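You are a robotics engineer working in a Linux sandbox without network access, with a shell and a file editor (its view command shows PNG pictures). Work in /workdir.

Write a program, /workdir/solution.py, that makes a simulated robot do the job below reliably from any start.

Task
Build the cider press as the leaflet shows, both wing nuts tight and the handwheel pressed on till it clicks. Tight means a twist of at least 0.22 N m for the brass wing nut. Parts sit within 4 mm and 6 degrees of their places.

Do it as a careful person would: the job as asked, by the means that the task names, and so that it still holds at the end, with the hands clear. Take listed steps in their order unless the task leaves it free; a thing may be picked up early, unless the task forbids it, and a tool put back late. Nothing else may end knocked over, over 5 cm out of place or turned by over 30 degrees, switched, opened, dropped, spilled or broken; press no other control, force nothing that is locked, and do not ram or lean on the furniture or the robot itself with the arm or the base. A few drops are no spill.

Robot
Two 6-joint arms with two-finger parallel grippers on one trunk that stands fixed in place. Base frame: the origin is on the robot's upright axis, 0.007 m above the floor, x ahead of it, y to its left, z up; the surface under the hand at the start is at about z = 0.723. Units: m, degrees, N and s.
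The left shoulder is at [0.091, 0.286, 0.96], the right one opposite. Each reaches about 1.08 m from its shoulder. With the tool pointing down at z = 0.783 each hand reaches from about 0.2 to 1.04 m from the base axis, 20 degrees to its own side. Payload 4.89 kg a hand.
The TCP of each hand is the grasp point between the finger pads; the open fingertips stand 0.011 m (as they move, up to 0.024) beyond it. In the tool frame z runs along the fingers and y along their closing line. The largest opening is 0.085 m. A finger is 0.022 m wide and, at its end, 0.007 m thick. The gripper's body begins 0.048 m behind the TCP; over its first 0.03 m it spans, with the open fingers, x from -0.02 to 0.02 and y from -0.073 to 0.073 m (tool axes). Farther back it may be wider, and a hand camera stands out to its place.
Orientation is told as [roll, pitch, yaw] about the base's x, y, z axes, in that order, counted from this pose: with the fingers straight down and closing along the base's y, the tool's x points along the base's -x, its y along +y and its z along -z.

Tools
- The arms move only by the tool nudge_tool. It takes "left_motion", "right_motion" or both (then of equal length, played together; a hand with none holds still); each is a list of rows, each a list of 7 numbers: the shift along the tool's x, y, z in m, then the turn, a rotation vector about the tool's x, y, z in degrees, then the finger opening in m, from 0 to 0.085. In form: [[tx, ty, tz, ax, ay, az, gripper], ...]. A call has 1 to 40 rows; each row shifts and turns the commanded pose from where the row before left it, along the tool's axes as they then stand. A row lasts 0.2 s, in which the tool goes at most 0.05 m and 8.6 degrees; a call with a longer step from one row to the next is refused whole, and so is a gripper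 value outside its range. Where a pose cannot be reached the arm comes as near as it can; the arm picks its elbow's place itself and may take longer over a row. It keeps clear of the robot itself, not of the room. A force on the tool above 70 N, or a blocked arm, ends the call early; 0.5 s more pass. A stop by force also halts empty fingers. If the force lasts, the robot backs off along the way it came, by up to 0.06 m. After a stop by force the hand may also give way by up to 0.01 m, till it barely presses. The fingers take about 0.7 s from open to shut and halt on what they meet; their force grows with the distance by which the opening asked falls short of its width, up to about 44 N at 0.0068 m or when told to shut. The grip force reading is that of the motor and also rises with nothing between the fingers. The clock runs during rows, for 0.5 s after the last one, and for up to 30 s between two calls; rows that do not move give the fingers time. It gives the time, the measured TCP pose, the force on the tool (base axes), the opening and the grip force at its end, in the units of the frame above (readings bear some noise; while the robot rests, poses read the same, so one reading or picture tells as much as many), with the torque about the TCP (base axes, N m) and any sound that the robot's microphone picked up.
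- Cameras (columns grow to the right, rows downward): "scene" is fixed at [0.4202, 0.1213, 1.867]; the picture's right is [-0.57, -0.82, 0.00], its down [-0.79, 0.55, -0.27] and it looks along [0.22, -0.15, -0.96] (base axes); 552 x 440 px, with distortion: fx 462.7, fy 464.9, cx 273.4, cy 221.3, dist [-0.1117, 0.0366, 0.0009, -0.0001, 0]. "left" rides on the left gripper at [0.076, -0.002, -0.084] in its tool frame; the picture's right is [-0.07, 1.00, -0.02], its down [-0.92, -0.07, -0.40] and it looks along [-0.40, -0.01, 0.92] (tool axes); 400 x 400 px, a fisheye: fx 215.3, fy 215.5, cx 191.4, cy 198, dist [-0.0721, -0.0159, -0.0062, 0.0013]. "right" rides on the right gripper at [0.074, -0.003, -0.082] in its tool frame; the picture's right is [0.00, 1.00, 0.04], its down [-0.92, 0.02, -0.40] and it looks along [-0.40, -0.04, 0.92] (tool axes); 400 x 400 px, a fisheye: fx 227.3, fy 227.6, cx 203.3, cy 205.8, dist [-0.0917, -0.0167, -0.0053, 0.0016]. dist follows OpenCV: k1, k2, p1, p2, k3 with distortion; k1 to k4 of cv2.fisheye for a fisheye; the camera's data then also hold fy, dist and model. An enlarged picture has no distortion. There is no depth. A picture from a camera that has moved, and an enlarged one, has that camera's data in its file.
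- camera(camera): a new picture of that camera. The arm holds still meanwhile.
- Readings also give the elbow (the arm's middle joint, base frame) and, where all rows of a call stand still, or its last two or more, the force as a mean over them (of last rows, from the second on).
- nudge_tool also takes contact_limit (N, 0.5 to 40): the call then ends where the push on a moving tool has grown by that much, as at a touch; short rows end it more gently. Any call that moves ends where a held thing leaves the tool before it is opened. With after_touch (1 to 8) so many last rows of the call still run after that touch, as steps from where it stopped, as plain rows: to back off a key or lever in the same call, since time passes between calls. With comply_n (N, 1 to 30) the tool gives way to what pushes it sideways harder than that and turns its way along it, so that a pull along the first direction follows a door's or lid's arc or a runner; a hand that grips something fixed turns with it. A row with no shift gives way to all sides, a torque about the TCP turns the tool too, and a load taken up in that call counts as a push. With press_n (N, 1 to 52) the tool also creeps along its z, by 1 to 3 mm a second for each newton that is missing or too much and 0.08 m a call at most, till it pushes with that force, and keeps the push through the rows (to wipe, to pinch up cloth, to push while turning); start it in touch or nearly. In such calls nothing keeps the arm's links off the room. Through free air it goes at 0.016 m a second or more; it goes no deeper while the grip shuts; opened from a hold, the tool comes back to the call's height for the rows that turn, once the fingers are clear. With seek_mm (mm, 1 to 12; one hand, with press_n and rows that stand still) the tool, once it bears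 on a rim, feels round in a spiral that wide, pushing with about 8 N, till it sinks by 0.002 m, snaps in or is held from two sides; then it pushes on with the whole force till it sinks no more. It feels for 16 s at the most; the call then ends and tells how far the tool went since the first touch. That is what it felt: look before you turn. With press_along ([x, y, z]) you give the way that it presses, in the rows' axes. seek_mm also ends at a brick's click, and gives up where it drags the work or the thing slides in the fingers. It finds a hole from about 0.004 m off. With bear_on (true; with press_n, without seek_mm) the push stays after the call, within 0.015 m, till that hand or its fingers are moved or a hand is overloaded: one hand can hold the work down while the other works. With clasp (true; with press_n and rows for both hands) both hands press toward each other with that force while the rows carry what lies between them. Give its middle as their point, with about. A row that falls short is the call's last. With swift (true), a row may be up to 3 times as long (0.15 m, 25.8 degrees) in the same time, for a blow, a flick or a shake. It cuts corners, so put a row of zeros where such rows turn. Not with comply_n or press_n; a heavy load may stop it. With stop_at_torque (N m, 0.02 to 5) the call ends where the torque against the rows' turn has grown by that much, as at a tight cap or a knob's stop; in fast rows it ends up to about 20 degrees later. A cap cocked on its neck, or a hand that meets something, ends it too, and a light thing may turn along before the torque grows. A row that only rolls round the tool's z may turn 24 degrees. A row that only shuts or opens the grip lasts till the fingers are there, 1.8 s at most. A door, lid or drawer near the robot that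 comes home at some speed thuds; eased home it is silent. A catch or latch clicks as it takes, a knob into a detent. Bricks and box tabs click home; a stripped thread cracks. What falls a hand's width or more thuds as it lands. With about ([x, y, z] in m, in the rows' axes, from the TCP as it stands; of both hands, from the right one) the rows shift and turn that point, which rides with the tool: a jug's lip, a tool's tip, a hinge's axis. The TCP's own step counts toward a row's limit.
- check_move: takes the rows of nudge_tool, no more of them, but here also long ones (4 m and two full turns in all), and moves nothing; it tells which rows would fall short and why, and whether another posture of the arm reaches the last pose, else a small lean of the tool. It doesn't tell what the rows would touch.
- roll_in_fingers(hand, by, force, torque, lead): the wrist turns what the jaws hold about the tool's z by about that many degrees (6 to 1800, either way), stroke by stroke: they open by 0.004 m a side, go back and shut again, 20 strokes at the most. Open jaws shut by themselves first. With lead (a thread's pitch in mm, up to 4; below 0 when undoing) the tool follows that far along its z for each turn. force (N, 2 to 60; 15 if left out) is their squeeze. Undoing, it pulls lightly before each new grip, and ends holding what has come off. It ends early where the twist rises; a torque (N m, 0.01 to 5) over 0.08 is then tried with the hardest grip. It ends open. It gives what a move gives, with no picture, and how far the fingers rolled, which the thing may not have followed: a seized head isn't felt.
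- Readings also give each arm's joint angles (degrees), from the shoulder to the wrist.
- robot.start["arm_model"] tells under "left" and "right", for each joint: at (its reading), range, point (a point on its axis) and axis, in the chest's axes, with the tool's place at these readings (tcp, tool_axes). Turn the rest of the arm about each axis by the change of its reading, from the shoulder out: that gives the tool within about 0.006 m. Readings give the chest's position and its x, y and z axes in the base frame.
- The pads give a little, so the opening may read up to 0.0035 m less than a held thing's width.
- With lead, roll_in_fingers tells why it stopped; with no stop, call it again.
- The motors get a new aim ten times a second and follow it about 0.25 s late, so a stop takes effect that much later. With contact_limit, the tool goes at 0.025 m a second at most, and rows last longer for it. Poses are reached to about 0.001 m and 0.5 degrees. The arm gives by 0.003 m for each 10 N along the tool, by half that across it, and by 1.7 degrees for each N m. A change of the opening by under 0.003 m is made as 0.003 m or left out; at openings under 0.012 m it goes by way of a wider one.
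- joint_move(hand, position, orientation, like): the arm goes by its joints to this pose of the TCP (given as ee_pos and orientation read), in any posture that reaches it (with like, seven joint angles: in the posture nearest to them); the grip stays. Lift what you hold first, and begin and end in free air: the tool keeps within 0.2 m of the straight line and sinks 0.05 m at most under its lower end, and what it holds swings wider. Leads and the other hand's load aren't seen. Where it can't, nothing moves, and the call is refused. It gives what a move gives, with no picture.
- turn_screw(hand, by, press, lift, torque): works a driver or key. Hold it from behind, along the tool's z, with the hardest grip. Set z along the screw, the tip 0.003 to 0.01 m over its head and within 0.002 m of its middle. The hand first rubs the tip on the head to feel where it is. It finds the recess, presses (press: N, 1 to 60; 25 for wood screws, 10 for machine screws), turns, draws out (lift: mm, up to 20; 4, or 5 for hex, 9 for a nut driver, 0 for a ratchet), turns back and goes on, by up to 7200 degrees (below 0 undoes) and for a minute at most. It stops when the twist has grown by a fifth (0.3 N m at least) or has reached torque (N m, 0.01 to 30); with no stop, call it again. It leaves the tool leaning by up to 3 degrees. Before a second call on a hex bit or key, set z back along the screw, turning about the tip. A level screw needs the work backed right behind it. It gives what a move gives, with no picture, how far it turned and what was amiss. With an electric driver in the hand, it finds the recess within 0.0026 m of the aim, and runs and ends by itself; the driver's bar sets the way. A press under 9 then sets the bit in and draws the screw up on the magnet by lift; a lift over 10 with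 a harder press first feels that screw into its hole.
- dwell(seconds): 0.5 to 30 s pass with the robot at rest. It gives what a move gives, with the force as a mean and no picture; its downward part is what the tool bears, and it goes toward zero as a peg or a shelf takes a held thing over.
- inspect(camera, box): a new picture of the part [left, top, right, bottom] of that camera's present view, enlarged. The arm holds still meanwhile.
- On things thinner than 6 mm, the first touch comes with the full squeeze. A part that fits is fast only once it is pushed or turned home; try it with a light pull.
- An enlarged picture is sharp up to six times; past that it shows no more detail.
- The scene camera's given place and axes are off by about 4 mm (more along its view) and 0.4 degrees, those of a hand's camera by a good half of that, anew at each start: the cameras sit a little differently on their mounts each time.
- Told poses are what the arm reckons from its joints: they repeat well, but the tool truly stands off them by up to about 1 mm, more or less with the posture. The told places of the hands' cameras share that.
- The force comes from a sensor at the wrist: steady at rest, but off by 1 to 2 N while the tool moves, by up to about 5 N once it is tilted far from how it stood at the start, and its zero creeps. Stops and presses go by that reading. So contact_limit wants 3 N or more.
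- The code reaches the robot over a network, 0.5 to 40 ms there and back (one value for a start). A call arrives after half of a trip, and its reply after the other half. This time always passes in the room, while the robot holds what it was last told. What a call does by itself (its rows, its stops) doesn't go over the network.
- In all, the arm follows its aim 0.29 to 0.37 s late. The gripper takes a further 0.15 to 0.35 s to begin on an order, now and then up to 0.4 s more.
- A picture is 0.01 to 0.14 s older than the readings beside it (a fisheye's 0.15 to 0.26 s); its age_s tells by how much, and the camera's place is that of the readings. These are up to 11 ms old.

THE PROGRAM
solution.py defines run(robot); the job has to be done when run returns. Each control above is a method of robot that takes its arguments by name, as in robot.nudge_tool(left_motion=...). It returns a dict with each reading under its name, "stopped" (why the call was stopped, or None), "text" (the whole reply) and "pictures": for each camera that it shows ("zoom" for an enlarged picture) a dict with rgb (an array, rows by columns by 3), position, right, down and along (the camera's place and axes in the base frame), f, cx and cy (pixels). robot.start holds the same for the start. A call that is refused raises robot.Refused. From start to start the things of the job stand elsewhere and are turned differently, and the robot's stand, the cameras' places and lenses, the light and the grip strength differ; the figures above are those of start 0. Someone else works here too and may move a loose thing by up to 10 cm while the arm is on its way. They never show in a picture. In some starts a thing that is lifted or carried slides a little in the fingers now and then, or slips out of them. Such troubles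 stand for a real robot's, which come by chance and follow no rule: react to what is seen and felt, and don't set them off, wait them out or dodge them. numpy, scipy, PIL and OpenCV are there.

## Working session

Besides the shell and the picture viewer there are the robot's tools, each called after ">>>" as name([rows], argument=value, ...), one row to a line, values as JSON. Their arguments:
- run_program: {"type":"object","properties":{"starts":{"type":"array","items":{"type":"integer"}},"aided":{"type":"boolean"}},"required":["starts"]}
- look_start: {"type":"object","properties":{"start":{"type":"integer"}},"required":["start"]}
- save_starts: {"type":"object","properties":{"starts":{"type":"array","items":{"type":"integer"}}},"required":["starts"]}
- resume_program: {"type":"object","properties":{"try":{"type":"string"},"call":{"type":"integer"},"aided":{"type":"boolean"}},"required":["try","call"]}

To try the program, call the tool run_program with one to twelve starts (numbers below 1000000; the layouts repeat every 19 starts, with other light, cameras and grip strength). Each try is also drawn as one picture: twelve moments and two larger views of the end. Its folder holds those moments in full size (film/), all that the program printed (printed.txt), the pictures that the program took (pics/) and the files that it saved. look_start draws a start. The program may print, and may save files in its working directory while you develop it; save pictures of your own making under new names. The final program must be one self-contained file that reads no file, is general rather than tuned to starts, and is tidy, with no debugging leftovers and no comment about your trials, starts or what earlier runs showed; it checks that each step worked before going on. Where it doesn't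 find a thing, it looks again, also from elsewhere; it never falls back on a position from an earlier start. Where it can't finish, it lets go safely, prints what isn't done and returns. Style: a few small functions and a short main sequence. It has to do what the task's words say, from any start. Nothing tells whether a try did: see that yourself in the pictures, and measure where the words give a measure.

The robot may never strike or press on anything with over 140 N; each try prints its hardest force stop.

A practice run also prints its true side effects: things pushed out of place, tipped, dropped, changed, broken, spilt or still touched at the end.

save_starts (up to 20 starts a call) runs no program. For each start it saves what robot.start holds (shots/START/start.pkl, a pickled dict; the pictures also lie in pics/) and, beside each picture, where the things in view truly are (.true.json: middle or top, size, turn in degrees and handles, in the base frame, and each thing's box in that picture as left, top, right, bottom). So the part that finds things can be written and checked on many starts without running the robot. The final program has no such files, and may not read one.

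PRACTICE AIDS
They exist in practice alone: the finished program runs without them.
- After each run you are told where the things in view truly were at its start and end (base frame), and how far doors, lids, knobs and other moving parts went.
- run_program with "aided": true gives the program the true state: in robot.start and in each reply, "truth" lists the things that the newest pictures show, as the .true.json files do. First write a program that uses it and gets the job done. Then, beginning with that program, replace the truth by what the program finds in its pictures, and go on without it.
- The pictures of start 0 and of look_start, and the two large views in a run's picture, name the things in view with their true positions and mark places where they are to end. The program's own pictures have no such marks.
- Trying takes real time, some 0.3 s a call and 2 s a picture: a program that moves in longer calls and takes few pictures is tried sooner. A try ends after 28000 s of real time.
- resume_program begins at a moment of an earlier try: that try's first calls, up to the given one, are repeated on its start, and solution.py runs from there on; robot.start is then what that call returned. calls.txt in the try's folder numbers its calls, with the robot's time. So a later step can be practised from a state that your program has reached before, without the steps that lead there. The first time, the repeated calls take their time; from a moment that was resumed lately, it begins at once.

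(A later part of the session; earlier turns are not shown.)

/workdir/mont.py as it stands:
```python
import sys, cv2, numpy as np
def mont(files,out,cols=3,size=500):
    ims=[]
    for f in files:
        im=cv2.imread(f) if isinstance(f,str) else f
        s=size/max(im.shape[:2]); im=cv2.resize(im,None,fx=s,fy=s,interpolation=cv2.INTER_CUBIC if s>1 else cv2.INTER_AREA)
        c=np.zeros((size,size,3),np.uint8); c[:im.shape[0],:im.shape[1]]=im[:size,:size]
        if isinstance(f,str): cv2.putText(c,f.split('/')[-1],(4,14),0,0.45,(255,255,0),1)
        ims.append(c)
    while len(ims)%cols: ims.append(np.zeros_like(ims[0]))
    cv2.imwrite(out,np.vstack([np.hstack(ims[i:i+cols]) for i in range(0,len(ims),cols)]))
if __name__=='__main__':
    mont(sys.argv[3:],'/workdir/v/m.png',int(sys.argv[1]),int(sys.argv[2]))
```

```bash
cd /workdir && cat src/60_plan.py src/90_main.py
```

```text
# ---------------------------------------------------------------- planning

Move = namedtuple("Move", "cost arm grip part start goal")
BACK = shift(-60 * Z)
SPARE_SPOTS = (-70, 135), (-60, 375), (65, 150), (65, 240), (65, 330), (130, 270)


class Room:
    """The free room between the things on the table."""

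    def __init__(self, bench, but=None):
        self.table, self.points = bench.table, np.vstack([thing.cloud for thing in bench.things(but)])
        self.tree = cKDTree(self.points)

    def gap(self, points):
        return min(self.tree.query(points, distance_upper_bound=80)[0].min(), self.table.gap(points, 80).min())

    def clearance(self, arm, pose, opening):
        fingers, camera = hand(opening).at(pose), CAMERA.at(pose)
        return min(self.table.gap(fingers.cloud).min() + 1.5, fingers.gap(self.points).min(),
                   self.table.gap(camera.cloud).min() - 5, camera.gap(self.points).min() - 5,
                   self.gap(arm.bones(pose)) - 55)

    def clearances(self, arm, part, grip):
        """Those met as the open hand comes to the part, and as the shut one rises with it."""
        pose = part.pose @ grip.pose
        for back in range(0, 61, 15):
            yield self.clearance(arm, pose @ shift(-back * Z), grip.opening)
            yield 8 * hand(grip.opening).at(pose @ shift(-back * Z)).gap(part.cloud).min()
        for raised in arm.ascent(pose, 125):
            yield self.clearance(arm, raised, grip.width) + 2
            if norm(raised[:2, 3] - pose[:2, 3]) > 1:
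                yield self.gap(part.at(raised @ inv(grip.pose)).cloud)

    def lets_pass(self, arm, pose):
        opening = round(arm.width if arm.held else arm.opening)
        return self.clearance(arm, pose, opening) > 15 and (not arm.held or self.gap(arm.load(pose).cloud) > 15)


def travel(bench, arm, goal):
    """Takes the hand up, across at a height where the way is free, and down to the goal."""
    if norm(untwist(inv(goal) @ arm.at)) < 2:
        return
    room = Room(bench)
    for height in max(arm.aim[2, 3], goal[2, 3]) + np.arange(0, 300, 20):
        up, down = (arm.ascent(pose, height - pose[2, 3]) for pose in (arm.aim, goal))
        if all(room.lets_pass(arm, pose) for pose in up[-1:] + arm.path(up[-1], down[-1], 25)):
            break
    arm.go(*up, up[-1], down[-1], *down[::-1], rest=2)


def call(bench, point):
    """The arm that is nearer to the point; the other one makes way."""
    idle = bench.other(bench.nearer(point))
    travel(bench, idle, idle.home)
    return bench.other(idle)


def awkwardness(arm, poses, lift):
    """What it costs to bring the hand to these poses and to lift it straight up from there."""
    tilt, spin = angle(poses[..., :3, 2], -Z), abs(arm.spin(poses))
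    stretch = np.max([arm.stretch(p) for p in (poses, shift(lift * Z) @ poses)], 0)
    cost = tilt / 10 + (tilt / 30) ** 2 + (spin / 120) ** 2 + np.maximum(stretch - 780, 0) / 10
    return np.where((tilt < 72) & (spin < 165) & (stretch < STRETCH), cost, np.inf)


def best_end(room, arm, part, grip, poses, costs, limit):
    """Of these poses of the part, the one at which the hand has the easiest time: (cost, pose)."""
    best = limit, None
    for index in np.argsort(costs):
        if costs[index] >= best[0]:
            break
        cost = 0
        for clearance in room.clearances(arm, part.at(poses[index]), grip):
            cost = max(cost, costs[index] + np.interp(clearance, [-1, 1.5, 2, 3, 6], [120, 30, 4, 2, 0]))
            if cost >= best[0]:
                break
        else:
            best = cost, poses[index]
    return best


def best_move(bench, parts, grips, goals, limit):
    """The easiest way to bring one of these like parts to one of the goals (pose, cost) in a single grip, or None."""
    best, kind = Move(limit, *[None] * 5), parts[0]
    holds, doubts = np.array([[grip.pose] for grip in grips]), np.array([[grip.cost] for grip in grips])
    ends, tolls = map(np.array, zip(*[(pose @ alike, cost) for pose, cost in goals for alike in kind.turns]))
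    rooms, options = {part: Room(bench, part) for part in parts + [None]}, []
    placing = cache(lambda arm, g: awkwardness(arm, ends @ holds[g], kind.entry + 8) + tolls)
    best_goal = cache(lambda arm, g: best_end(rooms[None], arm, kind, grips[g], ends, placing(arm, g), best.cost))
    for part, arm in product(parts, bench.arms):
        way = norm(part.middle - ends[tolls.argmin(), :3, 3]) / 100
        taking = awkwardness(arm, part.pose @ kind.turns @ holds, 30) + doubts + way
        options += [(taking[g].min() + placing(arm, g).min(), part, arm, g, taking[g])
                    for g in np.flatnonzero(taking.min(1) < np.inf)]
    for least, part, arm, g, taking in sorted(options, key=lambda option: option[0]):
        if least + 1 >= best.cost:
            break
        cost, start = best_end(rooms[part], arm, kind, grips[g], part.pose @ kind.turns, taking, best.cost)
        if cost < best.cost and cost + best_goal(arm, g)[0] < best.cost:
            best = Move(cost + best_goal(arm, g)[0], arm, grips[g], part, start, best_goal(arm, g)[1])
    return best if best.arm else None


def spare_places(bench, kind, lie):
    """Poses in which a part could be put down on a free spot of the board, with the cost of a crowded spot."""
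    room = Room(bench)
    spots = [(x, side * y, 0) for x, y in SPARE_SPOTS for side in (1, -1)]
    yaws = [0] if len(kind.turns) == len(ROUND) else range(-165, 180, 30)
    parts = [kind.at(bench.table.pose @ shift(spot) @ turn(yaw * Z) @ lie) for spot, yaw in product(spots, yaws)]
    return [(part.pose, max(90 - room.tree.query(part.middle + 70 * Z)[0], 0) / 4) for part in parts
            if room.tree.query(part.cloud)[0].min() > 12 and room.table.gap(part.cloud + Z).min() > 0]


def onward(bench, kind, start, goal):
    """About what it costs to bring a part from there to the goal with a firm grip."""
    holds = np.array([[grip.pose] for grip in kind.grips if grip.firm and grip.cost < 12])
    return min(sum(awkwardness(arm, pose @ kind.turns @ holds, 30).min(1) for pose in (start, goal)).min()
               for arm in bench.arms)


def detours(bench, kind, goal):
    """Places to put a part down on its way to the goal, with their costs: first upright ones, then lying ones."""
    yield [(pose, cost + 2 * onward(bench, kind, pose @ inv(landing), goal))
           for landing in kind.landings for pose, cost in spare_places(bench, kind, landing)]
    yield [(pose, cost + norm(pose[:3, 3] - goal[:3, 3]) / 100 + 4 * pose[0, 2] + 4)
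           for rest in kind.rests[1:] for pose, cost in spare_places(bench, kind, rest.pose)]


def plan(bench, parts, goal):
    """The next move toward the goal, and whether it gets there or only to a place from which another grip can."""
    parts = sorted(parts, key=lambda part: norm(part.middle - goal[:3, 3]))
    for limit in (35, 120):
        if move := best_move(bench, parts, [grip for grip in parts[0].grips if grip.firm], [(goal, 0)], limit):
            return move, True
        for part in parts:
            for places in filter(None, detours(bench, part, goal)):
                if move := best_move(bench, [part], part.grips, places, limit):
                    return move, False
    raise Trouble(f"no hand can get at the {parts[0].name}")


def way_out(bench, move):
    """The move, turned aside to a spare place or else back to where the part came from."""
    places = spare_places(bench, move.part, UPRIGHT) + [(move.start, 20)]
    poses, tolls = map(np.array, zip(*[(pose @ alike, cost) for pose, cost in places for alike in move.part.turns]))
    costs = awkwardness(move.arm, poses @ move.grip.pose, 30) + tolls
    return move._replace(goal=best_end(Room(bench), move.arm, move.part, move.grip, poses, costs, np.inf)[1])


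# ---------------------------------------------------------------- the job

Step = namedtuple("Step", "kind seat fasten", defaults=[None])


def leaflet(bench):
    """The leaflet's steps, one for each part; of the staves' pockets, those hardest to reach come first."""
    scale, far_arm = bench.base.scale, bench.other(bench.nearer(bench.base.middle))
    place = lambda point, yaw=0: shift(scale * point) @ turn(yaw * Z)
    pockets = [place(55.25 * polar(a) + TRAY_FLOOR * Z, a + 90) for a in range(15, 360, 30)]
    pockets.sort(key=lambda pocket: -norm((bench.base.pose @ pocket)[:3, 3] - far_arm.shoulder))
    stave, nut = make_stave(scale), make_nut(scale)
    return [Step(make_hoop(scale), place(TRAY_FLOOR * Z)),
            Step(make_plate(scale), place(TRAY_FLOOR * Z)),
            *[Step(stave, pocket) for pocket in pockets],
            Step(make_top_hoop(scale), place((TRAY_FLOOR + 100 - 13.4) * Z)),
            Step(make_beam(scale), place((POST_SHOULDER - 31.2) * Z, 90)),
            *[Step(nut, place(y * Y + (POST_TIP - 4.5) * Z, 90), tighten) for y in (POST_OUT, -POST_OUT)],
            Step(make_wheel(scale), place((POST_SHOULDER + 47.8) * Z), press_home)]


def fit_part(bench, step, count):
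    """Does one step; with fewer than this count of its parts lying about, one may be in the seat already."""
    part = len(named(bench.loose, step.kind.name)) < count and seated(bench, step, press_views(bench), 0.55)
    if not part and any(carry(bench, step) for _ in range(5)):
        part = seated(bench, step, press_views(bench), 0.25)
    if not part:
        raise Trouble(f"the {step.kind.name} isn't in its place")
    if step.fasten:
        step.fasten(bench, part)
    bench.built.append(part)


def free_hands(bench):
    """Lowers what a hand still holds till it rests, and lets go."""
    for arm in bench.arms:
        if arm.held:
            arm.move(shift((bench.table.pose - arm.aim)[2, 3] * Z) @ arm.aim, pace=5, contact_limit=4)
        if arm.opening < OPEN:
            let_go(arm, min(arm.width + 12, OPEN))


def build(bench, steps):
    """Works the steps off the list; after a mishap it looks over the table anew."""
    for _ in range(12):
        with reported():
            sweep(bench, [step.kind for step in steps])
            while steps:
                fit_part(bench, steps[0], sum(step.kind is steps[0].kind for step in steps))
                steps.pop(0)
            return
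        free_hands(bench)


def run(robot):
    bench = Bench(robot)
    with reported():
        survey(bench)
        steps = leaflet(bench)
        with reported():
            draw_near(bench)
        build(bench, steps)
        print("Not done: " + ", ".join(step.kind.name for step in steps) if steps else "The press is built.")
    for arm in bench.arms:
        with reported():
            travel(bench, arm, arm.home)
```

```bash
cd /workdir && cat src/70_job.py; cat dbg.py dbg2.py bd.sh build.sh lg.sh
```

```text
# ---------------------------------------------------------------- handling parts

TIGHT = 0.4


def draw_near(bench):
    """Where the far pockets are out of easy reach, hooks the shut fingers into the ring and pulls the base a little."""
    base, arm = bench.base, bench.nearer(bench.base.middle)
    above = np.array([base.pose @ shift(55 * polar(a) + 136 * Z) @ DOWN for a in range(0, 360, 10)])
    pull = min(np.min([a.stretch(above) for a in bench.arms], 0).max() - STRETCH + 15, 38)
    if pull > 12:
        hook = base.pose @ shift((26 + tip_depth(0)) * Z) @ DOWN
        arm.grip(0)
        travel(bench, arm, hook)
        arm.move(hook @ shift((45 * base.scale - 11 + pull) * X), pace=4, rest=2)
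        bench.base = base.at(base.pose @ shift(-pull * X))
        arm.go(hook @ shift(pull * X), rest=2)
        arm.go(*arm.ascent(arm.aim, 100))


def take(bench, move):
    """Picks the part up, after a last look that it is still there."""
    arm, grip, part = move.arm, move.grip, move.part.at(move.start)
    travel(bench, bench.other(arm), bench.other(arm).home)
    arm.opening = grip.opening
    travel(bench, arm, arm.ascent(part.pose @ grip.pose @ BACK, 0)[0])
    part = part.refined([arm.look(part.cloud, 10)], [2, 2, 0.3, 0.3, 0.3, 2], (4, 3, 2), bench.cover(move.part))
    if part.support < 0.35:
        raise Trouble(f"the {part.name} isn't where it was")
    pose = part.pose @ grip.pose
    arm.move(pose @ shift(-30 * Z), pose, contact_limit=6)
    if norm(arm.at[:3, 3] - pose[:3, 3]) > 3:
        raise Trouble(f"the hand met something on its way to the {part.name}")
    arm.grip(0)
    if not -2.5 < arm.width - grip.width < 2:
        raise Trouble(f"the fingers didn't get the {part.name}")
    arm.held = part.at(inv(grip.pose))


def let_go(arm, opening):
    arm.grip(opening)
    arm.held = None
    arm.move(*[arm.ascent(arm.aim @ shift(-back * Z), 0)[0] for back in (20, 40, 60)])


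def set_down(bench, move):
    """Puts the held part down on the board."""
    arm = move.arm
    pose = move.goal @ inv(arm.held.pose)
    travel(bench, bench.other(arm), bench.other(arm).home)
    travel(bench, arm, shift(15 * Z) @ pose)
    arm.move(shift(-4 * Z) @ pose, pace=2, contact_limit=4)
    tips_up = angle(move.goal[:3, 2], Z) < 30
    bench.loose.append(move.part.at(frame(move.goal[:3, 3], Z, move.goal[:3, 0]) if tips_up else move.goal))
    let_go(arm, move.grip.opening)


def watch(bench, arm):
    """Brings this hand's camera to where it sees the press from the side."""
    arm.opening = OPEN
    travel(bench, arm, arm.viewpoint(apply(bench.base.pose, 100 * Z), 430, 60))


def measure(bench, arm):
    """Finds with both hands' cameras how the held part sits in the fingers; returns how far the hand truly is off.

    The twelve numbers fitted are the shifts of this hand and of the other one, and the part's play in the fingers."""
    part, cover = arm.load(arm.at), bench.cover()
    views = [a.look(part.cloud, 25) for a in (arm, bench.other(arm))]
    exact = [bench.base] + named(bench.built, "screw beam")
    press = {v: np.vstack([thing.outline(v, bench.cover(thing) + [part]) for thing in exact]) for v in views}
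    camera = lambda x, view: shift(-x[:3] if view is views[0] else -x[3:6])
    posed = lambda x: shift(x[:3]) @ arm.at @ twist(x[6:]) @ arm.held.pose

    def fitted(slide):
        x = np.r_[np.zeros(6), -slide * arm.at[2, :3], np.zeros(3)]
        for reaches in ((4, 3, 2), (1.5, 1, 0.8)):
            held = {v: moved(inv(posed(x)), part.at(posed(x)).outline(v, cover)) for v in views}
            outline_of = lambda x, v: moved(camera(x, v), np.vstack([press[v], moved(posed(x), held[v])]))
            x, _ = fit(views, outline_of, [0.8] * 6 + [3, 0.3, 3, 1, 3, 1], reaches, x)
        return np.mean([support(v, moved(camera(x, v) @ posed(x), held[v])) for v in views]), x

    share, x = max(map(fitted, (0, 4, 8, 12)), key=lambda found: found[0] - 0.005 * norm(found[1][6:9]))
    if share < 0.3:
        raise Trouble(f"the {part.name} isn't over the press as it should be")
    arm.held = part.at(twist(x[6:]) @ arm.held.pose)
    return shift(x[:3])


def seat(bench, move):
    """Lowers the held part into its seat; where it stands on the rim, lifts it and tries a little beside."""
    arm, hover, threaded = move.arm, shift((move.part.entry + 7) * Z), move.part.name == "wing nut"
    goal = move.goal @ turn(threaded * (arm.spin(move.goal @ move.grip.pose) + 100) * Z)
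    travel(bench, arm, arm.ascent(hover @ goal @ inv(arm.held.pose), 8)[-1])
    watch(bench, bench.other(arm))
    for attempt in range(10):
        error = measure(bench, arm)
        pose = shift(0.55 * attempt ** 0.5 * polar(137.5 * attempt)) @ inv(error) @ goal @ inv(arm.held.pose)
        arm.go(hover @ pose, pace=8, rest=2)
        arm.go(hover @ pose)
        arm.move(shift(-8 * Z) @ pose, pace=2, contact_limit=5)
        if threaded:
            arm.play([arm.aim] * 3, press_n=5, comply_n=1.5)
            arm.roll(180, 10, press_n=4, comply_n=1.5, stop_at_torque=0.12)
        if arm.at[2, 3] < pose[2, 3] + min(4, move.part.entry / 2):
            return let_go(arm, move.grip.opening)
        arm.go(shift(5 * Z) @ arm.aim, hover @ pose, pace=8)
    raise Trouble(f"the {move.part.name} doesn't go in")


def carry(bench, step):
    """Brings a part one grip nearer to its seat; tells whether it is there."""
    goal, parts = bench.base.pose @ step.seat, named(bench.loose, step.kind.name)
    if not parts:
        raise Trouble(f"no {step.kind.name} is in sight")
    part = plan(bench, parts, goal)[0].part if len(parts) > 1 else parts[0]
    move, final = plan(bench, [examine(bench, part)], goal)
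    take(bench, move)
    bench.loose.remove(move.part)
    try:
        (seat if final else set_down)(bench, move)
    finally:
        if move.arm.held:
            set_down(bench, way_out(bench, move))
    return final


def press_views(bench):
    """Views of the whole press from both hands; they also tell whether its base has crept."""
    views = []
    for arm in bench.arms:
        watch(bench, arm)
    for arm in bench.arms:
        views.append(arm.look(np.vstack([bench.base.cloud, apply(bench.base.pose, 250 * Z)])))
    relocate(bench, views)
    for view in views:
        view.pose[:3, 3] -= align(view, bench.base.outline(view, bench.cover(bench.base)), 1.5, (3, 2, 1))[0]
    return views


def seated(bench, step, views, least):
    """The step's part, if at least this share of its outline shows in its seat."""
    plays = [UPRIGHT] if step.kind.name != "wing nut" else [
        shift(-z * Z) @ turn(a * Z) for z in (1, 4, 7) for a in range(0, 180, 15)]
    parts = [step.kind.at(bench.base.pose @ step.seat @ play) for play in plays]
    cover = [thing for thing in bench.cover() if norm(thing.middle - parts[0].middle) > 10]
    part = max((p.refined(views, [0.7, 0.7, 1, 1, 1, 3], (3, 2), cover) for p in parts), key=lambda p: p.support)
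    return part if part.support >= least else None


def tighten(bench, nut):
    """Turns the wing nut down its stud, half a turn with each grip, till it is tight."""
    grip, arm = nut.grips[0], bench.nearer(nut.middle)
    start = min(nut.pose @ nut.turns, key=lambda pose: abs(arm.spin(pose @ grip.pose) + 75))
    take(bench, Move(0, arm, grip, nut, start, start))
    axis = lambda: apply(arm.at, 30 * Z) + 0.1 * arm.force
    for stroke in range(20):
        before, by = axis(), min(80 - arm.spin(arm.aim), 180)
        giving = {"press_n": 4, "comply_n": 1.5} if stroke < 2 else {"comply_n": 1.5} if stroke < 4 else {}
        if arm.roll(by, 10 if stroke < 7 else 5, stop_at_torque=0.12, **giving) and twist_home(arm):
            return let_go(arm, 20)
        centre = (before + axis()) / 2
        again = frame([*centre[:2], arm.at[2, 3] - 0.3 * (stroke >= 2)], -Z, -arm.at[:3, 0])
        arm.held = None
        if arm.spin(arm.aim) > 10:
            arm.grip(52)
            arm.roll(-180, 22)
            arm.go(again)
            arm.grip(0)
    raise Trouble("the wing nut doesn't get tight")


def twist_home(arm):
    """Turns on in small steps till the twist, read at rest, says tight."""
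    while arm.spin(arm.aim) < 165:
        arm.play([arm.aim @ turn(2.5 * Z)] * 3)
        if abs(arm.torque[2]) > TIGHT:
            return True
    return False


def press_home(bench, wheel):
    """Presses on the handwheel's middle with shut fingers till it clicks."""
    top = apply(wheel.pose, 24 * wheel.scale * Z)
    arm, clicked = call(bench, top), False
    pose = arm.posed(top + tip_depth(0) * Z, -Z, 0)
    arm.grip(0)
    travel(bench, arm, shift(15 * Z) @ pose)
    arm.move(shift(-5 * Z) @ pose, pace=2, contact_limit=5)
    for force in (15, 25, 35, 45, 52, 52):
        clicked = "snap" in arm.reply.get("heard", "")
        arm.play([arm.aim] * 6, press_n=force)
        if clicked:
            break
    arm.aim = arm.at
    arm.move(*arm.ascent(arm.at, 40))
    if not clicked:
        raise Trouble("the handwheel doesn't click")


import pickle, time
_n=[0]; _zoom=zoom
def zoom(robot,camera,lens,pose,fix,points,margin):
    v=_zoom(robot,camera,lens,pose,fix,points,margin); _n[0]+=1; v.n=_n[0]
    pickle.dump((v.lens,fix),open('v%03d.pkl'%_n[0],'wb')); return v
LOG=open('log.txt','w',buffering=1)
np.set_printoptions(precision=2,suppress=True,linewidth=200)
def log(*a): LOG.write(' '.join(map(str,a))+'\n')
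def show(arm,tag=''):
    l=arm.reply; log(tag,'t',l['t'],arm.at[:3,3],l[arm.name+'_orientation'],'F',arm.force,'T',arm.torque,'w',round(arm.width,1),l[arm.name+'_finger_force'],(l['stopped'] or '')[11:90],{k:v for k,v in l.items() if not k.startswith(('left_','right_','chest','left joints','right joints','stopped')) and k not in ('text','t','stopped','pictures','truth','arm_model') and 'stopped' not in k} or '')
def truth(rep,name,near=None):
    ts=[t for t in rep.get('truth',[]) if name in t['name']]
    if near is not None: ts=sorted(ts,key=lambda t:norm(np.array(t['centre'])*1000-near))[:1]
    return [(t['centre'],t['yaw'],t['tilt']) for t in ts]
def box_outline(half,eye,spacing=4):
    out=[]
    for k in range(3):
        i,j=(k+1)%3,(k+2)%3
        for a,b in product((-1,1),repeat=2):
            if a*eye[i]>half[i] or b*eye[j]>half[j]:
                c=np.zeros(3); c[i]=a*half[i]; c[j]=b*half[j]; d=np.eye(3)[k]*half[k]
                out.append(line(c-d,c+d,6 if half[k]<8 else 10))
    return np.vstack(out)
def resumed(robot):
    arms=[]
    for n,(ring,scale,fix,mount,lens) in zip(('left','right'),CAL):
        robot.start.setdefault('pictures',{})[n]=dict(lens,rgb=np.zeros((400,400,3)))
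        a=Arm(robot,n); a.ring,a.scale,a.fix,a.mount=ring,scale,fix,mount; arms.append(a)
    return arms
import traceback
FITS=[]; _quiet=[0]; _t0=time.time()
def wrap(owner,name,before=None,after=None):
    f=owner[name] if isinstance(owner,dict) else getattr(owner,name)
    def g(*a,**k):
        if before: before(*a,**k)
        r=f(*a,**k)
        if after: after(r,*a,**k)
        return r
    if isinstance(owner,dict): owner[name]=g
    else: setattr(owner,name,g)
G=globals(); nm=lambda p:getattr(p,'name','base')
def caller(): return next(f.name for f in traceback.extract_stack()[::-1] if f.name not in ('g','caller','<lambda>','<listcomp>','<genexpr>','move','play','go','roll','grip') and not f.name.startswith('_'))
def _ov(v,o): pickle.dump((v.project(o[:,:3]),0),open('o%03d.pkl'%v.n,'ab'))
def _ref(r,self,views,spread,reaches,others=(),pivot=None):
    c=caller()
    if c not in ('take','sweep'): return
    pv=shift(self.middle) if pivot is None else pivot
    log('  fit',c,views[0].n,'sup %.2f'%r.support,untwist(inv(pv)@r.pose@inv(self.pose)@pv).round(1)[[0,1,5]])
    if c=='take': _ov(views[0],r.outline(views[0],others))
wrap(Shape,'refined',after=_ref)
_last=[0]
wrap(G,'look_twice',after=lambda r,*a:_last.__setitem__(0,r))
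def _ex(r,b,p):
    log('  exam',_n[0]-1,'sup %.2f'%r.support,(r.middle-p.middle).round(1),'tilt %.0f'%angle(r.pose[:3,2],Z))
    for v in _last[0]: _ov(v,r.outline(v,b.cover(r)))
wrap(G,'examine',after=_ex)
_b=[0]
wrap(G,'relocate',before=lambda b,v:_b.__setitem__(0,b.base.pose),after=lambda r,b,v:log('  base sup %.2f'%b.base.support,untwist(inv(_b[0])@b.base.pose).round(1)[[0,1,5]]))
_seated=seated
def seated(b,step,views,least):
    p=_seated(b,step,views,0); log('  seated',views[0].n,p.name[:5],'sup %.2f/%.2f'%(p.support,least),untwist(inv(b.base.pose@step.seat)@p.pose).round(1))
    for v in views: _ov(v,p.outline(v,b.cover()))
    return p if p.support>=least else None
_h=[None]
def _m0(b,a):
    _h[0]=a.held and a.held.pose
    if a.held: pickle.dump((a.name,a.held.name,a.held.pose,a.width,_calls[0]),open('m%03d.pkl'%(_n[0]+1),'wb'))
_v=[]
wrap(Arm,'look',after=lambda v,*a:(_v.append(v),_v.__delitem__(slice(0,-2))))
def _m1(e,b,a):
    o=a.load(a.at).outline(_v[0],b.cover()); _ov(_v[0],o); _ov(_v[1],a.load(a.at).outline(_v[1],b.cover()))
    log('  meas',_n[0]-1,'err',e[:3,3].round(1),'held',untwist(a.held.pose@inv(_h[0])).round(1),'%.2f'%support(_v[0],o))
wrap(G,'measure',before=_m0,after=_m1)
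_print=print
def print(*a): log('TROUBLE' if a[0]=='Trouble:' else 'PRINT',*a[a[0]=='Trouble:':]); a[0]=='Trouble:' or _print(*a)
_calls=[0]
def _pl(r,arm,poses,**o):
    c=caller(); l=arm.reply; odd=[k[:40] for k in l if 'reach' in k or 'clear' in k or 'short' in k]
    why='' if not r else 'touch' if 'as much as was asked' in r else r[r.find(')')+2:][:50]
    if (o and c!='take') or r or odd or l.get('heard') or (c=='take' and arm.opening==0) or (c=='twist_home' and abs(arm.torque[2])>.38): log('  mv',c,arm.name[0],'#%d'%_calls[0],arm.at[:3,3].round(1),'dz %.1f'%(arm.at-poses[-1])[2,3],'F',arm.force,'Tz',arm.torque[2],'w %.1f'%arm.width,why,l.get('heard',''),*odd)
wrap(Arm,'play',after=_pl)
def _state(bench,tag):
    pickle.dump(dict(scale=bench.base.scale,table=bench.table.pose,base=bench.base.pose,built=[(p.name,p.pose) for p in bench.built],loose=[(p.name,p.pose) for p in bench.loose],arms=[(a.fix,a.mount,dict(a.lens,rgb=None)) for a in bench.arms],n=_n[0]),open('s%03d.pkl'%_calls[0],'wb'))
def _plan(r,bench,parts,goal):
    m,final=r; a,c=m.start@m.grip.pose,m.goal@m.grip.pose
    if len(parts)==1: log(' plan',m.arm.name,'c%.0f w%d/%d tilt %.0f/%.0f spin %.0f/%.0f'%(m.cost,m.grip.width,m.grip.opening,angle(a[:3,2],-Z),angle(c[:3,2],-Z),m.arm.spin(a),m.arm.spin(c)),'from',untwist(inv(bench.table.pose)@m.start).round(),'FINAL' if final else untwist(inv(bench.table.pose)@m.goal).round())
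wrap(G,'plan',after=_plan)
wrap(G,'carry',before=lambda b,s:(log('STEP',len(b.built),s.kind.name,'call',_calls[0],'real %.0f'%(time.time()-_t0)),_state(b,'')))
wrap(G,'sweep',before=lambda b,k:_state(b,''),after=lambda r,b,k:log('SWEEP',_n[0]-19,len(b.loose),'of',len(k),' '.join('%s%d%s'%(p.name[:2],100*p.support,np.rint(np.r_[apply(inv(b.table.pose),p.middle),angle(p.pose[:3,2],Z)]).astype(int).tolist()) for p in b.loose[::-1] if p.support<.62 or angle(p.pose[:3,2],Z)>15 or p.name[0]=='w')))
class Counted:
    def __init__(s,r): s._r=r
    def __getattr__(s,n):
        f=getattr(s._r,n)
        if n in ('start','Refused'): return f
        def g(*a,**k): _calls[0]+=1; return f(*a,**k)
        return g
_run=run
def run(robot):
    try: _run(Counted(robot))
    except Exception as e: log(traceback.format_exc()); _print('CRASH',repr(e)[:200])
    finally: log('END real %.0f'%(time.time()-_t0))
./build.sh dbg.py src/90_main.py dbg2.py "$@"
#!/bin/bash
cd /workdir; cat src/[0-8]*.py "$@" > solution.py; python3 -m py_compile solution.py
#!/bin/bash
# digest of a run's logs
for d in /workdir/runs/$1*; do echo "== $(basename $d) pecks $(grep -c '  meas' $d/log.txt) steps $(grep -c ^STEP $d/log.txt) minsup exam $(grep '  exam' $d/log.txt | awk '{print $4}' | sort | head -1) take $(grep 'fit take' $d/log.txt | awk '{print $5}' | sort | head -1) seated $(grep '  seated' $d/log.txt | awk '{print $5}' | sort | head -3 | tr '\n' ' ')"; grep -B${2:-1} "^TROUBLE" $d/log.txt | grep -v "^--" | cut -c1-150 | awk '!s[$0]++' | head -${3:-12}; grep "^END" $d/log.txt; done
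```

```bash
cd /workdir && cat dev.py t15.py sub.py ov.py; ls runs | tail -12; ls runs/021_start101 | grep -c '^m'; ./lg.sh 021 1 14
```

```text
import glob, pickle, sys
for _f in sorted(glob.glob('/workdir/src/[0-8]*.py')): exec(compile(open(_f).read(),_f,'exec'))
np.set_printoptions(precision=2,suppress=True,linewidth=170)
def L(f): return pickle.load(open(f if f.endswith('.pkl') else f+'.pkl','rb'))
def draw(v,outlines,k=2,gamma=1,cols=((255,0,255),(255,255,0),(0,255,0),(0,0,255))):
    im=cv2.resize((255*(np.asarray(v.lens['rgb'])/255)**gamma).astype(np.uint8)[:,:,::-1],None,fx=k,fy=k,interpolation=cv2.INTER_CUBIC)
    if isinstance(outlines,np.ndarray): outlines=[outlines]
    for i,E in enumerate(outlines):
        for u,w in np.clip(v.project(E[:,:3]),-5000,5000): cv2.circle(im,(int(((u+.5)*k-.5)*16),int(((w+.5)*k-.5)*16)),16,cols[i%len(cols)],-1,cv2.LINE_AA,4)
    return im
from mont import mont
def V(run,n):
    d=glob.glob(f'/workdir/runs/{run}*')[0] if not run[-1].isdigit() or '_' not in run else f'/workdir/runs/{run}'
    return View(*L(d+'/v%03d'%n))
def sheet(run,ns,cols=5,size=380):
    ims=[]
    for n in ns:
        im=np.asarray(V(run,n).lens['rgb'])[:,:,::-1].copy(); cv2.putText(im,str(n),(4,16),0,.6,(255,255,0),2); ims.append(im)
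    mont(ims,'/workdir/v/m.png',cols,size)
def vray(v,u,w): return unit(v.pose[:3,:3]@[(u-v.lens['cx'])/v.lens['f'],(w-v.lens['cy'])/v.lens['f'],1])
def tri(obs):
    A=np.zeros((3,3));b=np.zeros(3)
    for v,u,w in obs:
        d=vray(v,u,w); M=np.eye(3)-np.outer(d,d); A+=M; b+=M@v.eye
    return np.linalg.solve(A,b)
def onz(v,u,w,z): d=vray(v,u,w); return v.eye+d*(z-v.eye[2])/d[2]
def ortho(v,o,ex,ey,half,n=600,grid=5,c=(0,0),gamma=.7):
    a=(np.arange(n)+.5)/n*2*half-half; U,W=np.meshgrid(a+c[0],-a+c[1])
    im=cv2.remap((255*(np.asarray(v.lens['rgb'])/255)**gamma).astype(np.uint8)[:,:,::-1].copy(),v.project(o+U[...,None]*ex+W[...,None]*ey).astype(np.float32),None,cv2.INTER_CUBIC)
    if not grid: return im
    ov=im.copy(); ks=range(-60,61); q=lambda k:(int(round((k*grid-c[0]+half)/2/half*n-.5)),int(round((c[1]-k*grid+half)/2/half*n-.5)))
    for k in ks: cv2.line(ov,(q(k)[0],0),(q(k)[0],n),(255,255,0),1); cv2.line(ov,(0,q(k)[1]),(n,q(k)[1]),(255,255,0),1)
    im=cv2.addWeighted(im,.75,ov,.25,0)
    for k in ks: cv2.putText(im,'%g'%(k*grid),(q(k)[0]-8,10),0,.35,(255,255,255),1); cv2.putText(im,'%g'%(k*grid),(0,q(k)[1]+3),0,.35,(255,255,255),1)
    return im
class FakeArm(Arm):
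    def __init__(s,name,fix,mount,lens):
        s.name=name; s.side=1 if name=='left' else -1; s.shoulder=np.array([60,420*s.side,960]); s.home=shift([520,480*s.side,1100])@DOWN
        s.at=s.aim=s.home; s.width=s.opening=85; s.held=None; s.fix,s.mount,s.lens=fix,mount,lens
def kinds_of(scale): return {k.name:k for k in (f(scale) for f in (make_hoop,make_plate,make_stave,make_top_hoop,make_beam,make_nut,make_wheel))}
def state(run,call):
    fs=sorted(glob.glob(f'/workdir/runs/{run}/s*.pkl'),key=lambda f:abs(int(f.split('/s')[-1][:-4])-call)); s=L(fs[0]); b=Bench.__new__(Bench); K=kinds_of(s['scale'])
    b.arms=[FakeArm(n,*a) for n,a in zip(('left','right'),s['arms'])]; b.table=make_table(s['scale']).at(s['table']); b.base=make_base(s['scale']).at(s['base'])
    b.built=[K[n].at(p) for n,p in s['built']]; b.loose=[K[n].at(p) for n,p in s['loose']]; b.K=K; b.n=s['n']; b.doubted=[]; return b
def rel(b,p): return '%s%d%s'%(p.name[:2],100*p.support,np.rint(np.r_[apply(inv(b.table.pose),p.middle),angle(p.pose[:3,2],Z)]).astype(int).tolist())
def crops(views,point,half=45,most=4):
    out=[]
    for v in views:
        u,w=v.project(point[None])[0]
        if 5<u<395 and 5<w<395:
            h=half*v.lens['f']/norm(point-v.eye); out.append(cv2.resize(cv2.getRectSubPix(np.asarray(v.lens['rgb'])[:,:,::-1].copy(),(int(2*h),int(2*h)),(float(u),float(w))),(300,300),interpolation=cv2.INTER_CUBIC))
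    return (out+[np.zeros((300,300,3),np.uint8)]*most)[:most]
# t15.py RUN n... : replay measure
from dev import *
import dev,time
def replay(run,n,verbose=True):
    name,kn,held,width,call=L(f'runs/{run}/m{n:03d}'); c=max(int(f[-7:-4].strip('s')) for f in glob.glob(f'runs/{run}/s[0-9]*.pkl') if int(f.split('/s')[-1][:-4])<=call); b=state(run,c); arm=b.arms[name=='right']
    views=[V(run,n),V(run,n+1)]
    for a,v in zip((arm,b.other(arm)),views): a.at=v.pose@inv(a.fix)@inv(a.mount); a.look=lambda *x,v=v:v
    arm.width=width; arm.held=b.K[kn].at(held); X_=[]
    def mx(*a,**k):
        if isinstance(a[0],map):
            l=list(a[0]); r=max(l,**k); X_.append(r); [print('    %.2f'%s,x.round(1)) for s,x in l if verbose]; return r
        return max(*a,**k)
    dev.max=mx; e=measure(b,arm); del dev.max; return b,arm,views,e,X_[0]
if __name__=='__main__':
    ims=[]
    for n in map(int,sys.argv[2:]):
        b,arm,views,e,(s,x)=replay(sys.argv[1],n); p=arm.load(e@arm.at); print(n,arm.at[:3,3],'obs',apply(inv(arm.at),views[1].eye).round(),'foot in tool',arm.held.pose[:3,3])
        for v,d in zip(views,(x[:3],x[3:6])):
            v.pose[:3,3]+=d; im=draw(v,[p.outline(v,b.cover()),b.base.outline(v,b.cover(b.base)+[p])],k=5); u,w=(5*v.project(p.pose[None,:3,3])[0]).astype(int); ims.append(cv2.getRectSubPix(im,(500,600),(float(u),float(w))))
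    mont(ims,'v/m.png',4,400)
def sub(f,a,b):
    f='/workdir/'+f; s=open(f).read(); assert s.count(a)==1,(f,s.count(a),a); open(f,'w').write(s.replace(a,b))
# ov.py RUN COLS SIZE n... : saved zooms with fitted (magenta) and prior (cyan) outlines
from dev import *
a=sys.argv[1:]; d=glob.glob('/workdir/runs/'+a[0])[0]; ims=[]
for n in a[3:]:
    n=int(n); im=cv2.resize(np.asarray(L(d+'/v%03d'%n)[0]['rgb'])[:,:,::-1],None,fx=1.5,fy=1.5,interpolation=cv2.INTER_CUBIC)
    try:
        f=open(d+'/o%03d.pkl'%n,'rb')
        while 1:
            r,p=pickle.load(f)
            for u,w in np.clip(r,-5000,5000): cv2.circle(im,(int((1.5*u+.25)*16),int((1.5*w+.25)*16)),22,(255,0,255),-1,cv2.LINE_AA,4)
    except (EOFError,FileNotFoundError): pass
    cv2.putText(im,str(n),(4,24),0,.9,(255,255,0),2); ims.append(im)
mont(ims,'/workdir/v/m.png',int(a[1]),int(a[2]))
018_start9
019_start0
019_start10
019_start26
019_start4
020_start101
020_start102
020_start103
020_start104
021_start101
021_start102
021_start103
24
== 021_start101 pecks 24 steps 26 minsup exam 0.59 take 0.74 seated 0.60/0.25 0.82/0.25 sup 
  mv travel l #250 [ 755.   194.4 1039.2] dz 161.3 F [-0.8 -0.3 -0.4] Tz 0.01 w 0.0  the held thing left the tool; the commanded pose  thud
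TROUBLE the left hand was stopped in row 12 (left hand): the held thing left the tool; the commanded pose is now the measured one
  mv set_down r #388 [ 808.9 -287.   825.5] dz 3.1 F [0.2 0.5 0.6] Tz 0.03 w 9.6 touch 
TROUBLE the oak stave doesn't go in
  mv travel r #443 [ 815.5 -286.7  919.9] dz 42.0 F [ 0.7 -0.1 -0.9] Tz 0.0 w 0.0  the held thing left the tool; the commanded pose  
TROUBLE the right hand was stopped in row 6 (right hand): the held thing left the tool; the commanded pose is now the measured one
STEP 12 oak stave call 555 real 1322
TROUBLE the oak stave isn't where it was
STEP 12 oak stave call 602 real 1473
STEP 12 oak stave call 648 real 1582
STEP 13 oak stave call 727 real 1881
STEP 13 oak stave call 773 real 2004
STEP 13 oak stave call 819 real 2137
STEP 13 oak stave call 865 real 2272
END real 2565
== 021_start102 pecks 22 steps 21 minsup exam 0.61 take 0.65 seated 0.48/0.25 0.55/0.25 0.61/0.25 
END real 2137
== 021_start103 pecks 22 steps 25 minsup exam 0.57 take 0.58 seated 0.58/0.25 0.59/0.25 0.62/0.25 
  mv take l #96 [912.2 287.1 782.3] dz 0.0 F [-0.4  0.4 -0.5] Tz 0.01 w 0.0  
TROUBLE the fingers didn't get the drain plate
  mv travel l #236 [774.7 337.5 994.6] dz 102.4 F [-0.3 -0.3 -0.2] Tz -0.02 w 0.0  the held thing left the tool; the commanded pose  
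TROUBLE the left hand was stopped in row 8 (left hand): the held thing left the tool; the commanded pose is now the measured one
  mv travel l #332 [ 771.3  270.1 1051.9] dz 159.7 F [-0.7 -0.3  0.1] Tz -0.02 w 0.0  the held thing left the tool; the commanded pose  thud
TROUBLE the left hand was stopped in row 22 (left hand): the held thing left the tool; the commanded pose is now the measured one
END real 2329
```

```bash
cd /workdir && grep -v "base sup\|seated" runs/021_start101/log.txt | cut -c1-190 | head -120
```

```text
  fit sweep 13 sup 0.30 [-1.  -0.3 -0.1]
SWEEP 13 19 of 19 wi53[-42, 438, -1, 91] oa50[-66, 315, 48, 0] wi72[180, -201, 7, 94] oa59[-27, 335, 49, 0] sc59[165, 25, 44, 1] oa60[-9, 199, 48, 0]
STEP 0 black foot hoop call 66 real 175
  exam 33 sup 0.64 [ 0.2 -0.4  1. ] tilt 1
 plan left c11 w3/15 tilt 1/0 spin -0/21 from [ 105.  421.   -2.   -1.    1. -175.] FINAL
  fit take 35 sup 0.75 [0.1 0.5 0. ]
  mv take l #75 [899.7 298.4 778.4] dz 0.2 F [-0.7 -0.1  0.3] Tz 0.03 w 3.2  
  meas 36 err [0.7 0.4 0.9] held [-0.2 -0.1 -1.5  1.1 -0.4  0. ] 0.72
  mv seat l #82 [710.6 -89.8 796.9] dz 8.2 F [0.3 0.  0.5] Tz 0.03 w 3.2 touch 
STEP 1 drain plate call 87 real 243
  exam 40 sup 0.80 [ 0.2 -0.2  0.6] tilt 0
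 plan left c7 w15/27 tilt 0/0 spin 6/-5 from [106. 216.   0.   0.   0. -10.] FINAL
  fit take 42 sup 0.82 [ 0.1 -0.2  0. ]
  mv take l #96 [885.4 163.4 766.4] dz -0.2 F [-0.2 -0.4  0.7] Tz 0.02 w 15.6  
  meas 43 err [-0.7  1.2  0.9] held [ 0.5 -0.2 -0.2  0.3 -0.1 -0. ] 0.83
  mv seat l #103 [764.2 -44.3 784.7] dz 9.2 F [-0.2  0.1  0.5] Tz 0.01 w 15.6 touch 
STEP 2 oak stave call 108 real 289
  exam 47 sup 0.73 [0.  0.4 1.1] tilt 1
 plan right c7 w10/22 tilt 0/0 spin -84/125 from [  -9. -198.   -0.   -0.    1.   92.] FINAL
  fit take 49 sup 0.84 [0.1 0.1 0.1]
  mv take r #117 [ 739.2 -240.2  825.2] dz -0.1 F [ 0.1 -0.1  0.4] Tz 0.01 w 9.6  
  meas 50 err [-0.4  1.   0.1] held [ 0.7 -0.1 -0.3  0.2 -0.2 -0.1] 0.77
  mv seat r #125 [816.1 -63.4 843.7] dz 8.5 F [ 0.1 -0.2  0.9] Tz 0.01 w 9.6 touch 
STEP 3 oak stave call 130 real 347
  exam 54 sup 0.80 [-0.3 -0.1  0.5] tilt 0
 plan right c8 w10/22 tilt 0/0 spin -87/154 from [ -67. -198.   -0.    0.    0.   96.] FINAL
  fit take 56 sup 0.75 [-0.1  0.1 -0.1]
  mv take r #139 [ 681.1 -236.8  824.4] dz -0.5 F [-0.8 -0.4  0.7] Tz -0.27 w 10.0  
  meas 57 err [-0.5  1.4 -0.1] held [-1.2  0.1 -0.5  0.   0.6 -0.1] 0.57
  mv seat r #147 [800.7 -85.8 843.4] dz 8.2 F [ 0.6 -0.6  0. ] Tz 0.02 w 9.6 touch 
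STEP 4 oak stave call 153 real 409
  exam 61 sup 0.73 [ 0.8 -0.4 -0. ] tilt 0
 plan right c6 w10/22 tilt 0/0 spin -54/-83 from [-67. 171.  -1.   0.   0.  90.] FINAL
  fit take 63 sup 0.84 [-0.6  0.3  0. ]
  mv take r #163 [708.1 131.8 823.9] dz -0.2 F [ 0.4 -0.4  0.5] Tz 0.02 w 9.6  
  meas 64 err [-0.4  0.5  0.4] held [-0.4 -0.1 -0.2  0.3 -0.3 -0.2] 0.73
  mv seat r #170 [818.5 -33.3 842.4] dz 7.4 F [ 0.7 -0.2  1.4] Tz 0.02 w 9.6 touch 
STEP 5 oak stave call 175 real 471
  exam 68 sup 0.82 [-0.3  0.4  2.2] tilt 0
 plan right c8 w10/22 tilt 0/0 spin -88/4 from [  -9. -257.   -0.   -0.    0.   91.] FINAL
  fit take 70 sup 0.75 [-0.1  0.5 -0.3]
  mv take r #184 [ 735.4 -297.4  838.3] dz 0.3 F [ 0.3 -0.3  0.4] Tz 0.02 w 9.6  
  meas 71 err [-0.5  0.7 -0.2] held [ 0.7  0.  -0.1 -0.1 -0.3  0.4] 0.84
  mv seat r #191 [774.7 -98.5 856.7] dz 8.0 F [-0.3 -0.5  0.9] Tz 0.02 w 9.6 touch 
STEP 6 oak stave call 196 real 526
  exam 75 sup 0.66 [ 0.7 -0.5  1.7] tilt 0
 plan left c8 w10/22 tilt 0/0 spin 82/-152 from [ -8. 198.  -1.  -0.  -0. -88.] FINAL
  fit take 77 sup 0.93 [-0.3  0.1 -0.7]
  mv take l #206 [768.5 155.2 824.5] dz 0.0 F [-1.1 -0.6 -0.1] Tz 0.01 w 9.6  
  meas 78 err [-0.7  0.5  0.6] held [-1.1 -0.1  0.   0.3  0.3 -0. ] 0.63
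  mv seat l #214 [805.9  -7.2 843. ] dz 7.9 F [-0.5 -0.7  0.4] Tz 0.01 w 9.6 touch 
STEP 7 oak stave call 219 real 592
  exam 82 sup 0.75 [-0.1  0.4 -0.7] tilt 0
 plan right c8 w10/22 tilt 0/0 spin -86/34 from [ -88. -239.   -1.   -0.   -0.   91.] FINAL
  fit take 84 sup 0.87 [-0.4  0.7 -0.4]
  mv take r #228 [ 655.8 -274.8  837.1] dz -0.3 F [0.6 0.  0.4] Tz 0.02 w 9.6  
  meas 85 err [ 0.4 -0.1  0.2] held [-0.6 -0.1  0.5  0.1  0.3  0.3] 0.77
  mv seat r #235 [744.3 -96.  855.5] dz 6.5 F [ 2.4 -0.8  1.5] Tz 0.01 w 9.6 touch 
STEP 8 oak stave call 240 real 649
  exam 89 sup 0.73 [1.5 0.8 1. ] tilt 2
 plan left c8 w10/22 tilt 4/5 spin -95/-1 from [-24. 245.  -1.   0.  -2.  94.] FINAL
  fit take 91 sup 0.75 [-1.   0.5 -0.8]
  mv take l #249 [754.  202.  824.1] dz -0.2 F [-1.  -0.2  0.1] Tz 0.02 w 9.6  
  mv travel l #250 [ 755.   194.4 1039.2] dz 161.3 F [-0.8 -0.3 -0.4] Tz 0.01 w 0.0  the held thing left the tool; the commanded pose  thud
TROUBLE the left hand was stopped in row 12 (left hand): the held thing left the tool; the commanded pose is now the measured one
  mv let_go l #251 [ 755.2  194.4 1038.8] dz -0.4 F [-0.9 -0.1 -0.4] Tz 0.01 w 12.0  thud, thud, thud
  fit sweep 92 sup 0.33 [-0.1 -0.1  0. ]
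SWEEP 92 11 of 11 oa49[-103, 241, 18, 89] wi57[-42, 439, -3, 91] oa64[-105, 238, 7, 71] wi71[179, -203, 7, 94] oa60[-9, -314, 50, 0] oa61[-27, 335, 49, 1] sc61[165, 25, 44, 0]
STEP 8 oak stave call 293 real 802
  exam 112 sup 0.70 [ 0.1 -0.8 -1.5] tilt 0
 plan left c9 w10/22 tilt 0/0 spin -84/-1 from [-66. 314.  -2.  -0.   0.  88.] FINAL
  fit take 114 sup 0.89 [ 0.1  0.8 -0.7]
  mv take l #302 [720.  275.3 837.1] dz 0.4 F [-1.1 -0.2  0.5] Tz 0.02 w 9.6  
  meas 115 err [0.3 0.1 0.2] held [ 0.3  0.  -0.7 -0.6 -0.2 -0.1] 0.71
  mv seat l #309 [782.1   9.6 855.4] dz 7.7 F [-0.8  0.2  0.6] Tz 0.03 w 9.6 touch 
STEP 9 oak stave call 314 real 875
  exam 119 sup 0.75 [-0.1 -0.8 -0.8] tilt 0
 plan right c7 w10/22 tilt 0/0 spin 89/66 from [ -47. -304.   -0.    0.    0.   90.] FINAL
  fit take 121 sup 0.93 [-0.2 -0.2 -0.2]
  mv take r #323 [ 692.7 -343.5  825.1] dz 0.1 F [0.2 0.4 0.4] Tz 0.03 w 9.6  
  meas 122 err [0.2 0.4 0.1] held [-0.1 -0.1  0.4  0.2  3.5 -0.1] 0.85
  mv seat r #330 [720.7 -79.8 862.4] dz 26.4 F [-0.2  0.7  0.9] Tz 0.03 w 9.6 touch 
  meas 124 err [0.3 0.4 0.2] held [-0.4 -0.1  0.7 -0.2  0.5  0.4] 0.72
  mv seat r #336 [720.2 -79.5 862.1] dz 25.6 F [0.4 0.3 1.3] Tz 0.03 w 9.6 touch 
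  meas 126 err [0.3 0.2 0.1] held [ 1.2 -0.1 -1.2  0.2  1.2 -0. ] 0.88
  mv seat r #342 [721.  -80.4 862.3] dz 26.8 F [-0.3  1.   0.8] Tz 0.02 w 9.6 touch 
  meas 128 err [0.2 0.5 0.1] held [-0.6  0.1  0.8 -0.2 -1.8  0.1] 0.78
  mv seat r #348 [721.8 -79.5 862.5] dz 26.2 F [0.2 0.8 0.7] Tz 0.02 w 9.6 touch 
  meas 130 err [0.3 0.3 0.3] held [-0.4 -0.1  0.2  0.   0.4 -0.1] 0.66
  mv seat r #354 [719.2 -79.4 862.3] dz 26.1 F [0.1 0.9 0. ] Tz 0.02 w 9.6 touch 
  meas 132 err [ 0.2  0.3 -0.1] held [ 0.6 -0.1 -0.7 -0.1  0.8  0.2] 0.84
  mv seat r #360 [721.4 -81.3 862.7] dz 26.8 F [-1.9  1.   1.1] Tz 0.02 w 9.6 touch 
  meas 134 err [ 0.3  0.3 -0.1] held [-0.5  0.   0.3  0.3 -0.4 -0.3] 0.74
  mv seat r #366 [720.  -78.9 862.3] dz 26.2 F [ 0.3 -0.1  0.4] Tz 0.02 w 9.6 touch 
  meas 136 err [0.2 0.3 0.2] held [-0.2  0.1  0.4 -0.4 -0.2  0. ] 0.75
  mv seat r #372 [720.1 -81.  862.1] dz 25.8 F [1.1 0.9 0.4] Tz 0.01 w 9.6 touch 
  meas 138 err [0.1 0.4 0.3] held [-0.1 -0.   0.2  0.1 -0.1  0.1] 0.74
  mv seat r #378 [722.6 -78.8 863.4] dz 27.0 F [ 0.2  0.5 -0.2] Tz 0.03 w 9.6 touch 
  meas 140 err [0.2 0.3 0.2] held [ 0.2  0.  -0.  -0.  -0.2  0.1] 0.72
  mv seat r #384 [719.4 -78.9 862.4] dz 26.0 F [0.2 0.1 0.7] Tz 0.04 w 9.6 touch 
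  mv set_down r #388 [ 808.9 -287.   825.5] dz 3.1 F [0.2 0.5 0.6] Tz 0.03 w 9.6 touch 
TROUBLE the oak stave doesn't go in
  fit sweep 142 sup 0.32 [ 0.  -0.2 -0. ]
SWEEP 142 10 of 10 oa54[-103, 240, 16, 93] wi58[-42, 439, -2, 92] oa64[-105, 238, 8, 71] oa53[69, -238, 50, 0] oa59[-27, 335, 49, 0] sc61[165, 25, 44, 1] wi76[179, -204, 7, 94]
STEP 9 oak stave call 434 real 1083
  exam 162 sup 0.77 [ 0.4 -0.1  0.1] tilt 0
 plan right c6 w10/22 tilt 0/0 spin -12/66 from [  70. -238.   -0.    0.   -0. -163.] FINAL
  fit take 164 sup 0.74 [ 0.3 -0.3 -1.8]
  mv take r #442 [ 814.4 -286.3  825.2] dz -0.0 F [ 0.2 -0.4 -0.3] Tz 0.02 w 9.6  
  mv travel r #443 [ 815.5 -286.7  919.9] dz 42.0 F [ 0.7 -0.1 -0.9] Tz 0.0 w 0.0  the held thing left the tool; the commanded pose  
TROUBLE the right hand was stopped in row 6 (right hand): the held thing left the tool; the commanded pose is now the measured one
  fit sweep 165 sup 0.35 [ 0.1  0.5 -0. ]
SWEEP 165 10 of 10 oa58[-75, -232, 18, 92] wi60[-42, 439, -1, 92] oa63[-105, 238, 7, 71] wi69[179, -204, 6, 93] oa56[69, -238, 50, 0] oa57[-9, -314, 50, 1]
STEP 9 oak stave call 487 real 1169
  exam 185 sup 0.79 [ 0.5 -0.2 -0.5] tilt 0
 plan right c6 w10/22 tilt 0/0 spin -11/66 from [  70. -238.   -1.   -0.    0.   15.] FINAL
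  fit take 187 sup 0.96 [ 0.1 -0.2 -0.3]
  mv take r #495 [ 814.6 -285.7  824.4] dz -0.0 F [-0.2  0.  -0.6] Tz 0.03 w 9.6  
  meas 188 err [ 0.1  0.5 -0.1] held [-0.5 -0.1  0.5  0.3  0.7 -0.1] 0.77
  mv seat r #502 [721.7 -79.5 862. ] dz 25.8 F [ 0.4  0.4 -0.1] Tz 0.04 w 9.6 touch 
```

```bash
cd /workdir && export OMP_NUM_THREADS=1; ls runs/021_start101/m*.pkl | sed 's/.*\/m//;s/.pkl//' | tr '\n' ' '; python3 t15.py 021_start101 128 130 
```

```text
036 043 050 057 064 071 078 085 115 122 124 126 128 130 132 134 136 138 140 188 190 197 204 280     0.71 [ 0.2  0.5  0.1  0.3 -0.6  0.5 -0.9  0.1  0.4 -0.2 -1.9  0.1]
    0.64 [ 0.1  0.2 -0.1  0.4 -0.3  0.7  1.5  0.1 -1.6  0.1  1.2 -0.1]
    0.64 [ 0.1  0.1 -0.2  0.4 -0.3  0.6  1.6  0.2 -1.6 -0.1  1.2 -0.1]
    0.71 [ 0.1  0.5  0.1  0.3 -0.6  0.5 -1.   0.1  0.5 -0.2 -1.9  0.1]
128 [720.96 -80.81 869.66] obs [ 336.  -42. -208.] foot in tool [ 4.75 -0.2  92.62]
    0.65 [ 0.2  0.3  0.   0.4 -0.3  0.6  0.9 -0.  -1.4 -0.1  1.6  0.1]
    0.66 [ 0.2  0.2  0.   0.4 -0.3  0.6  0.9 -0.  -1.4 -0.1  1.6  0. ]
    0.37 [ 0.3  0.2 -0.1  0.3 -0.3  0.6  1.1  0.   3.  -0.1  0.5  0. ]
    0.37 [ 0.3  0.2 -0.1  0.3 -0.3  0.6  1.1  0.   3.  -0.1  0.5  0. ]
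130 [721.4  -79.21 870.26] obs [ 342.  -44. -197.] foot in tool [ 8.75 -0.12 91.39]
```

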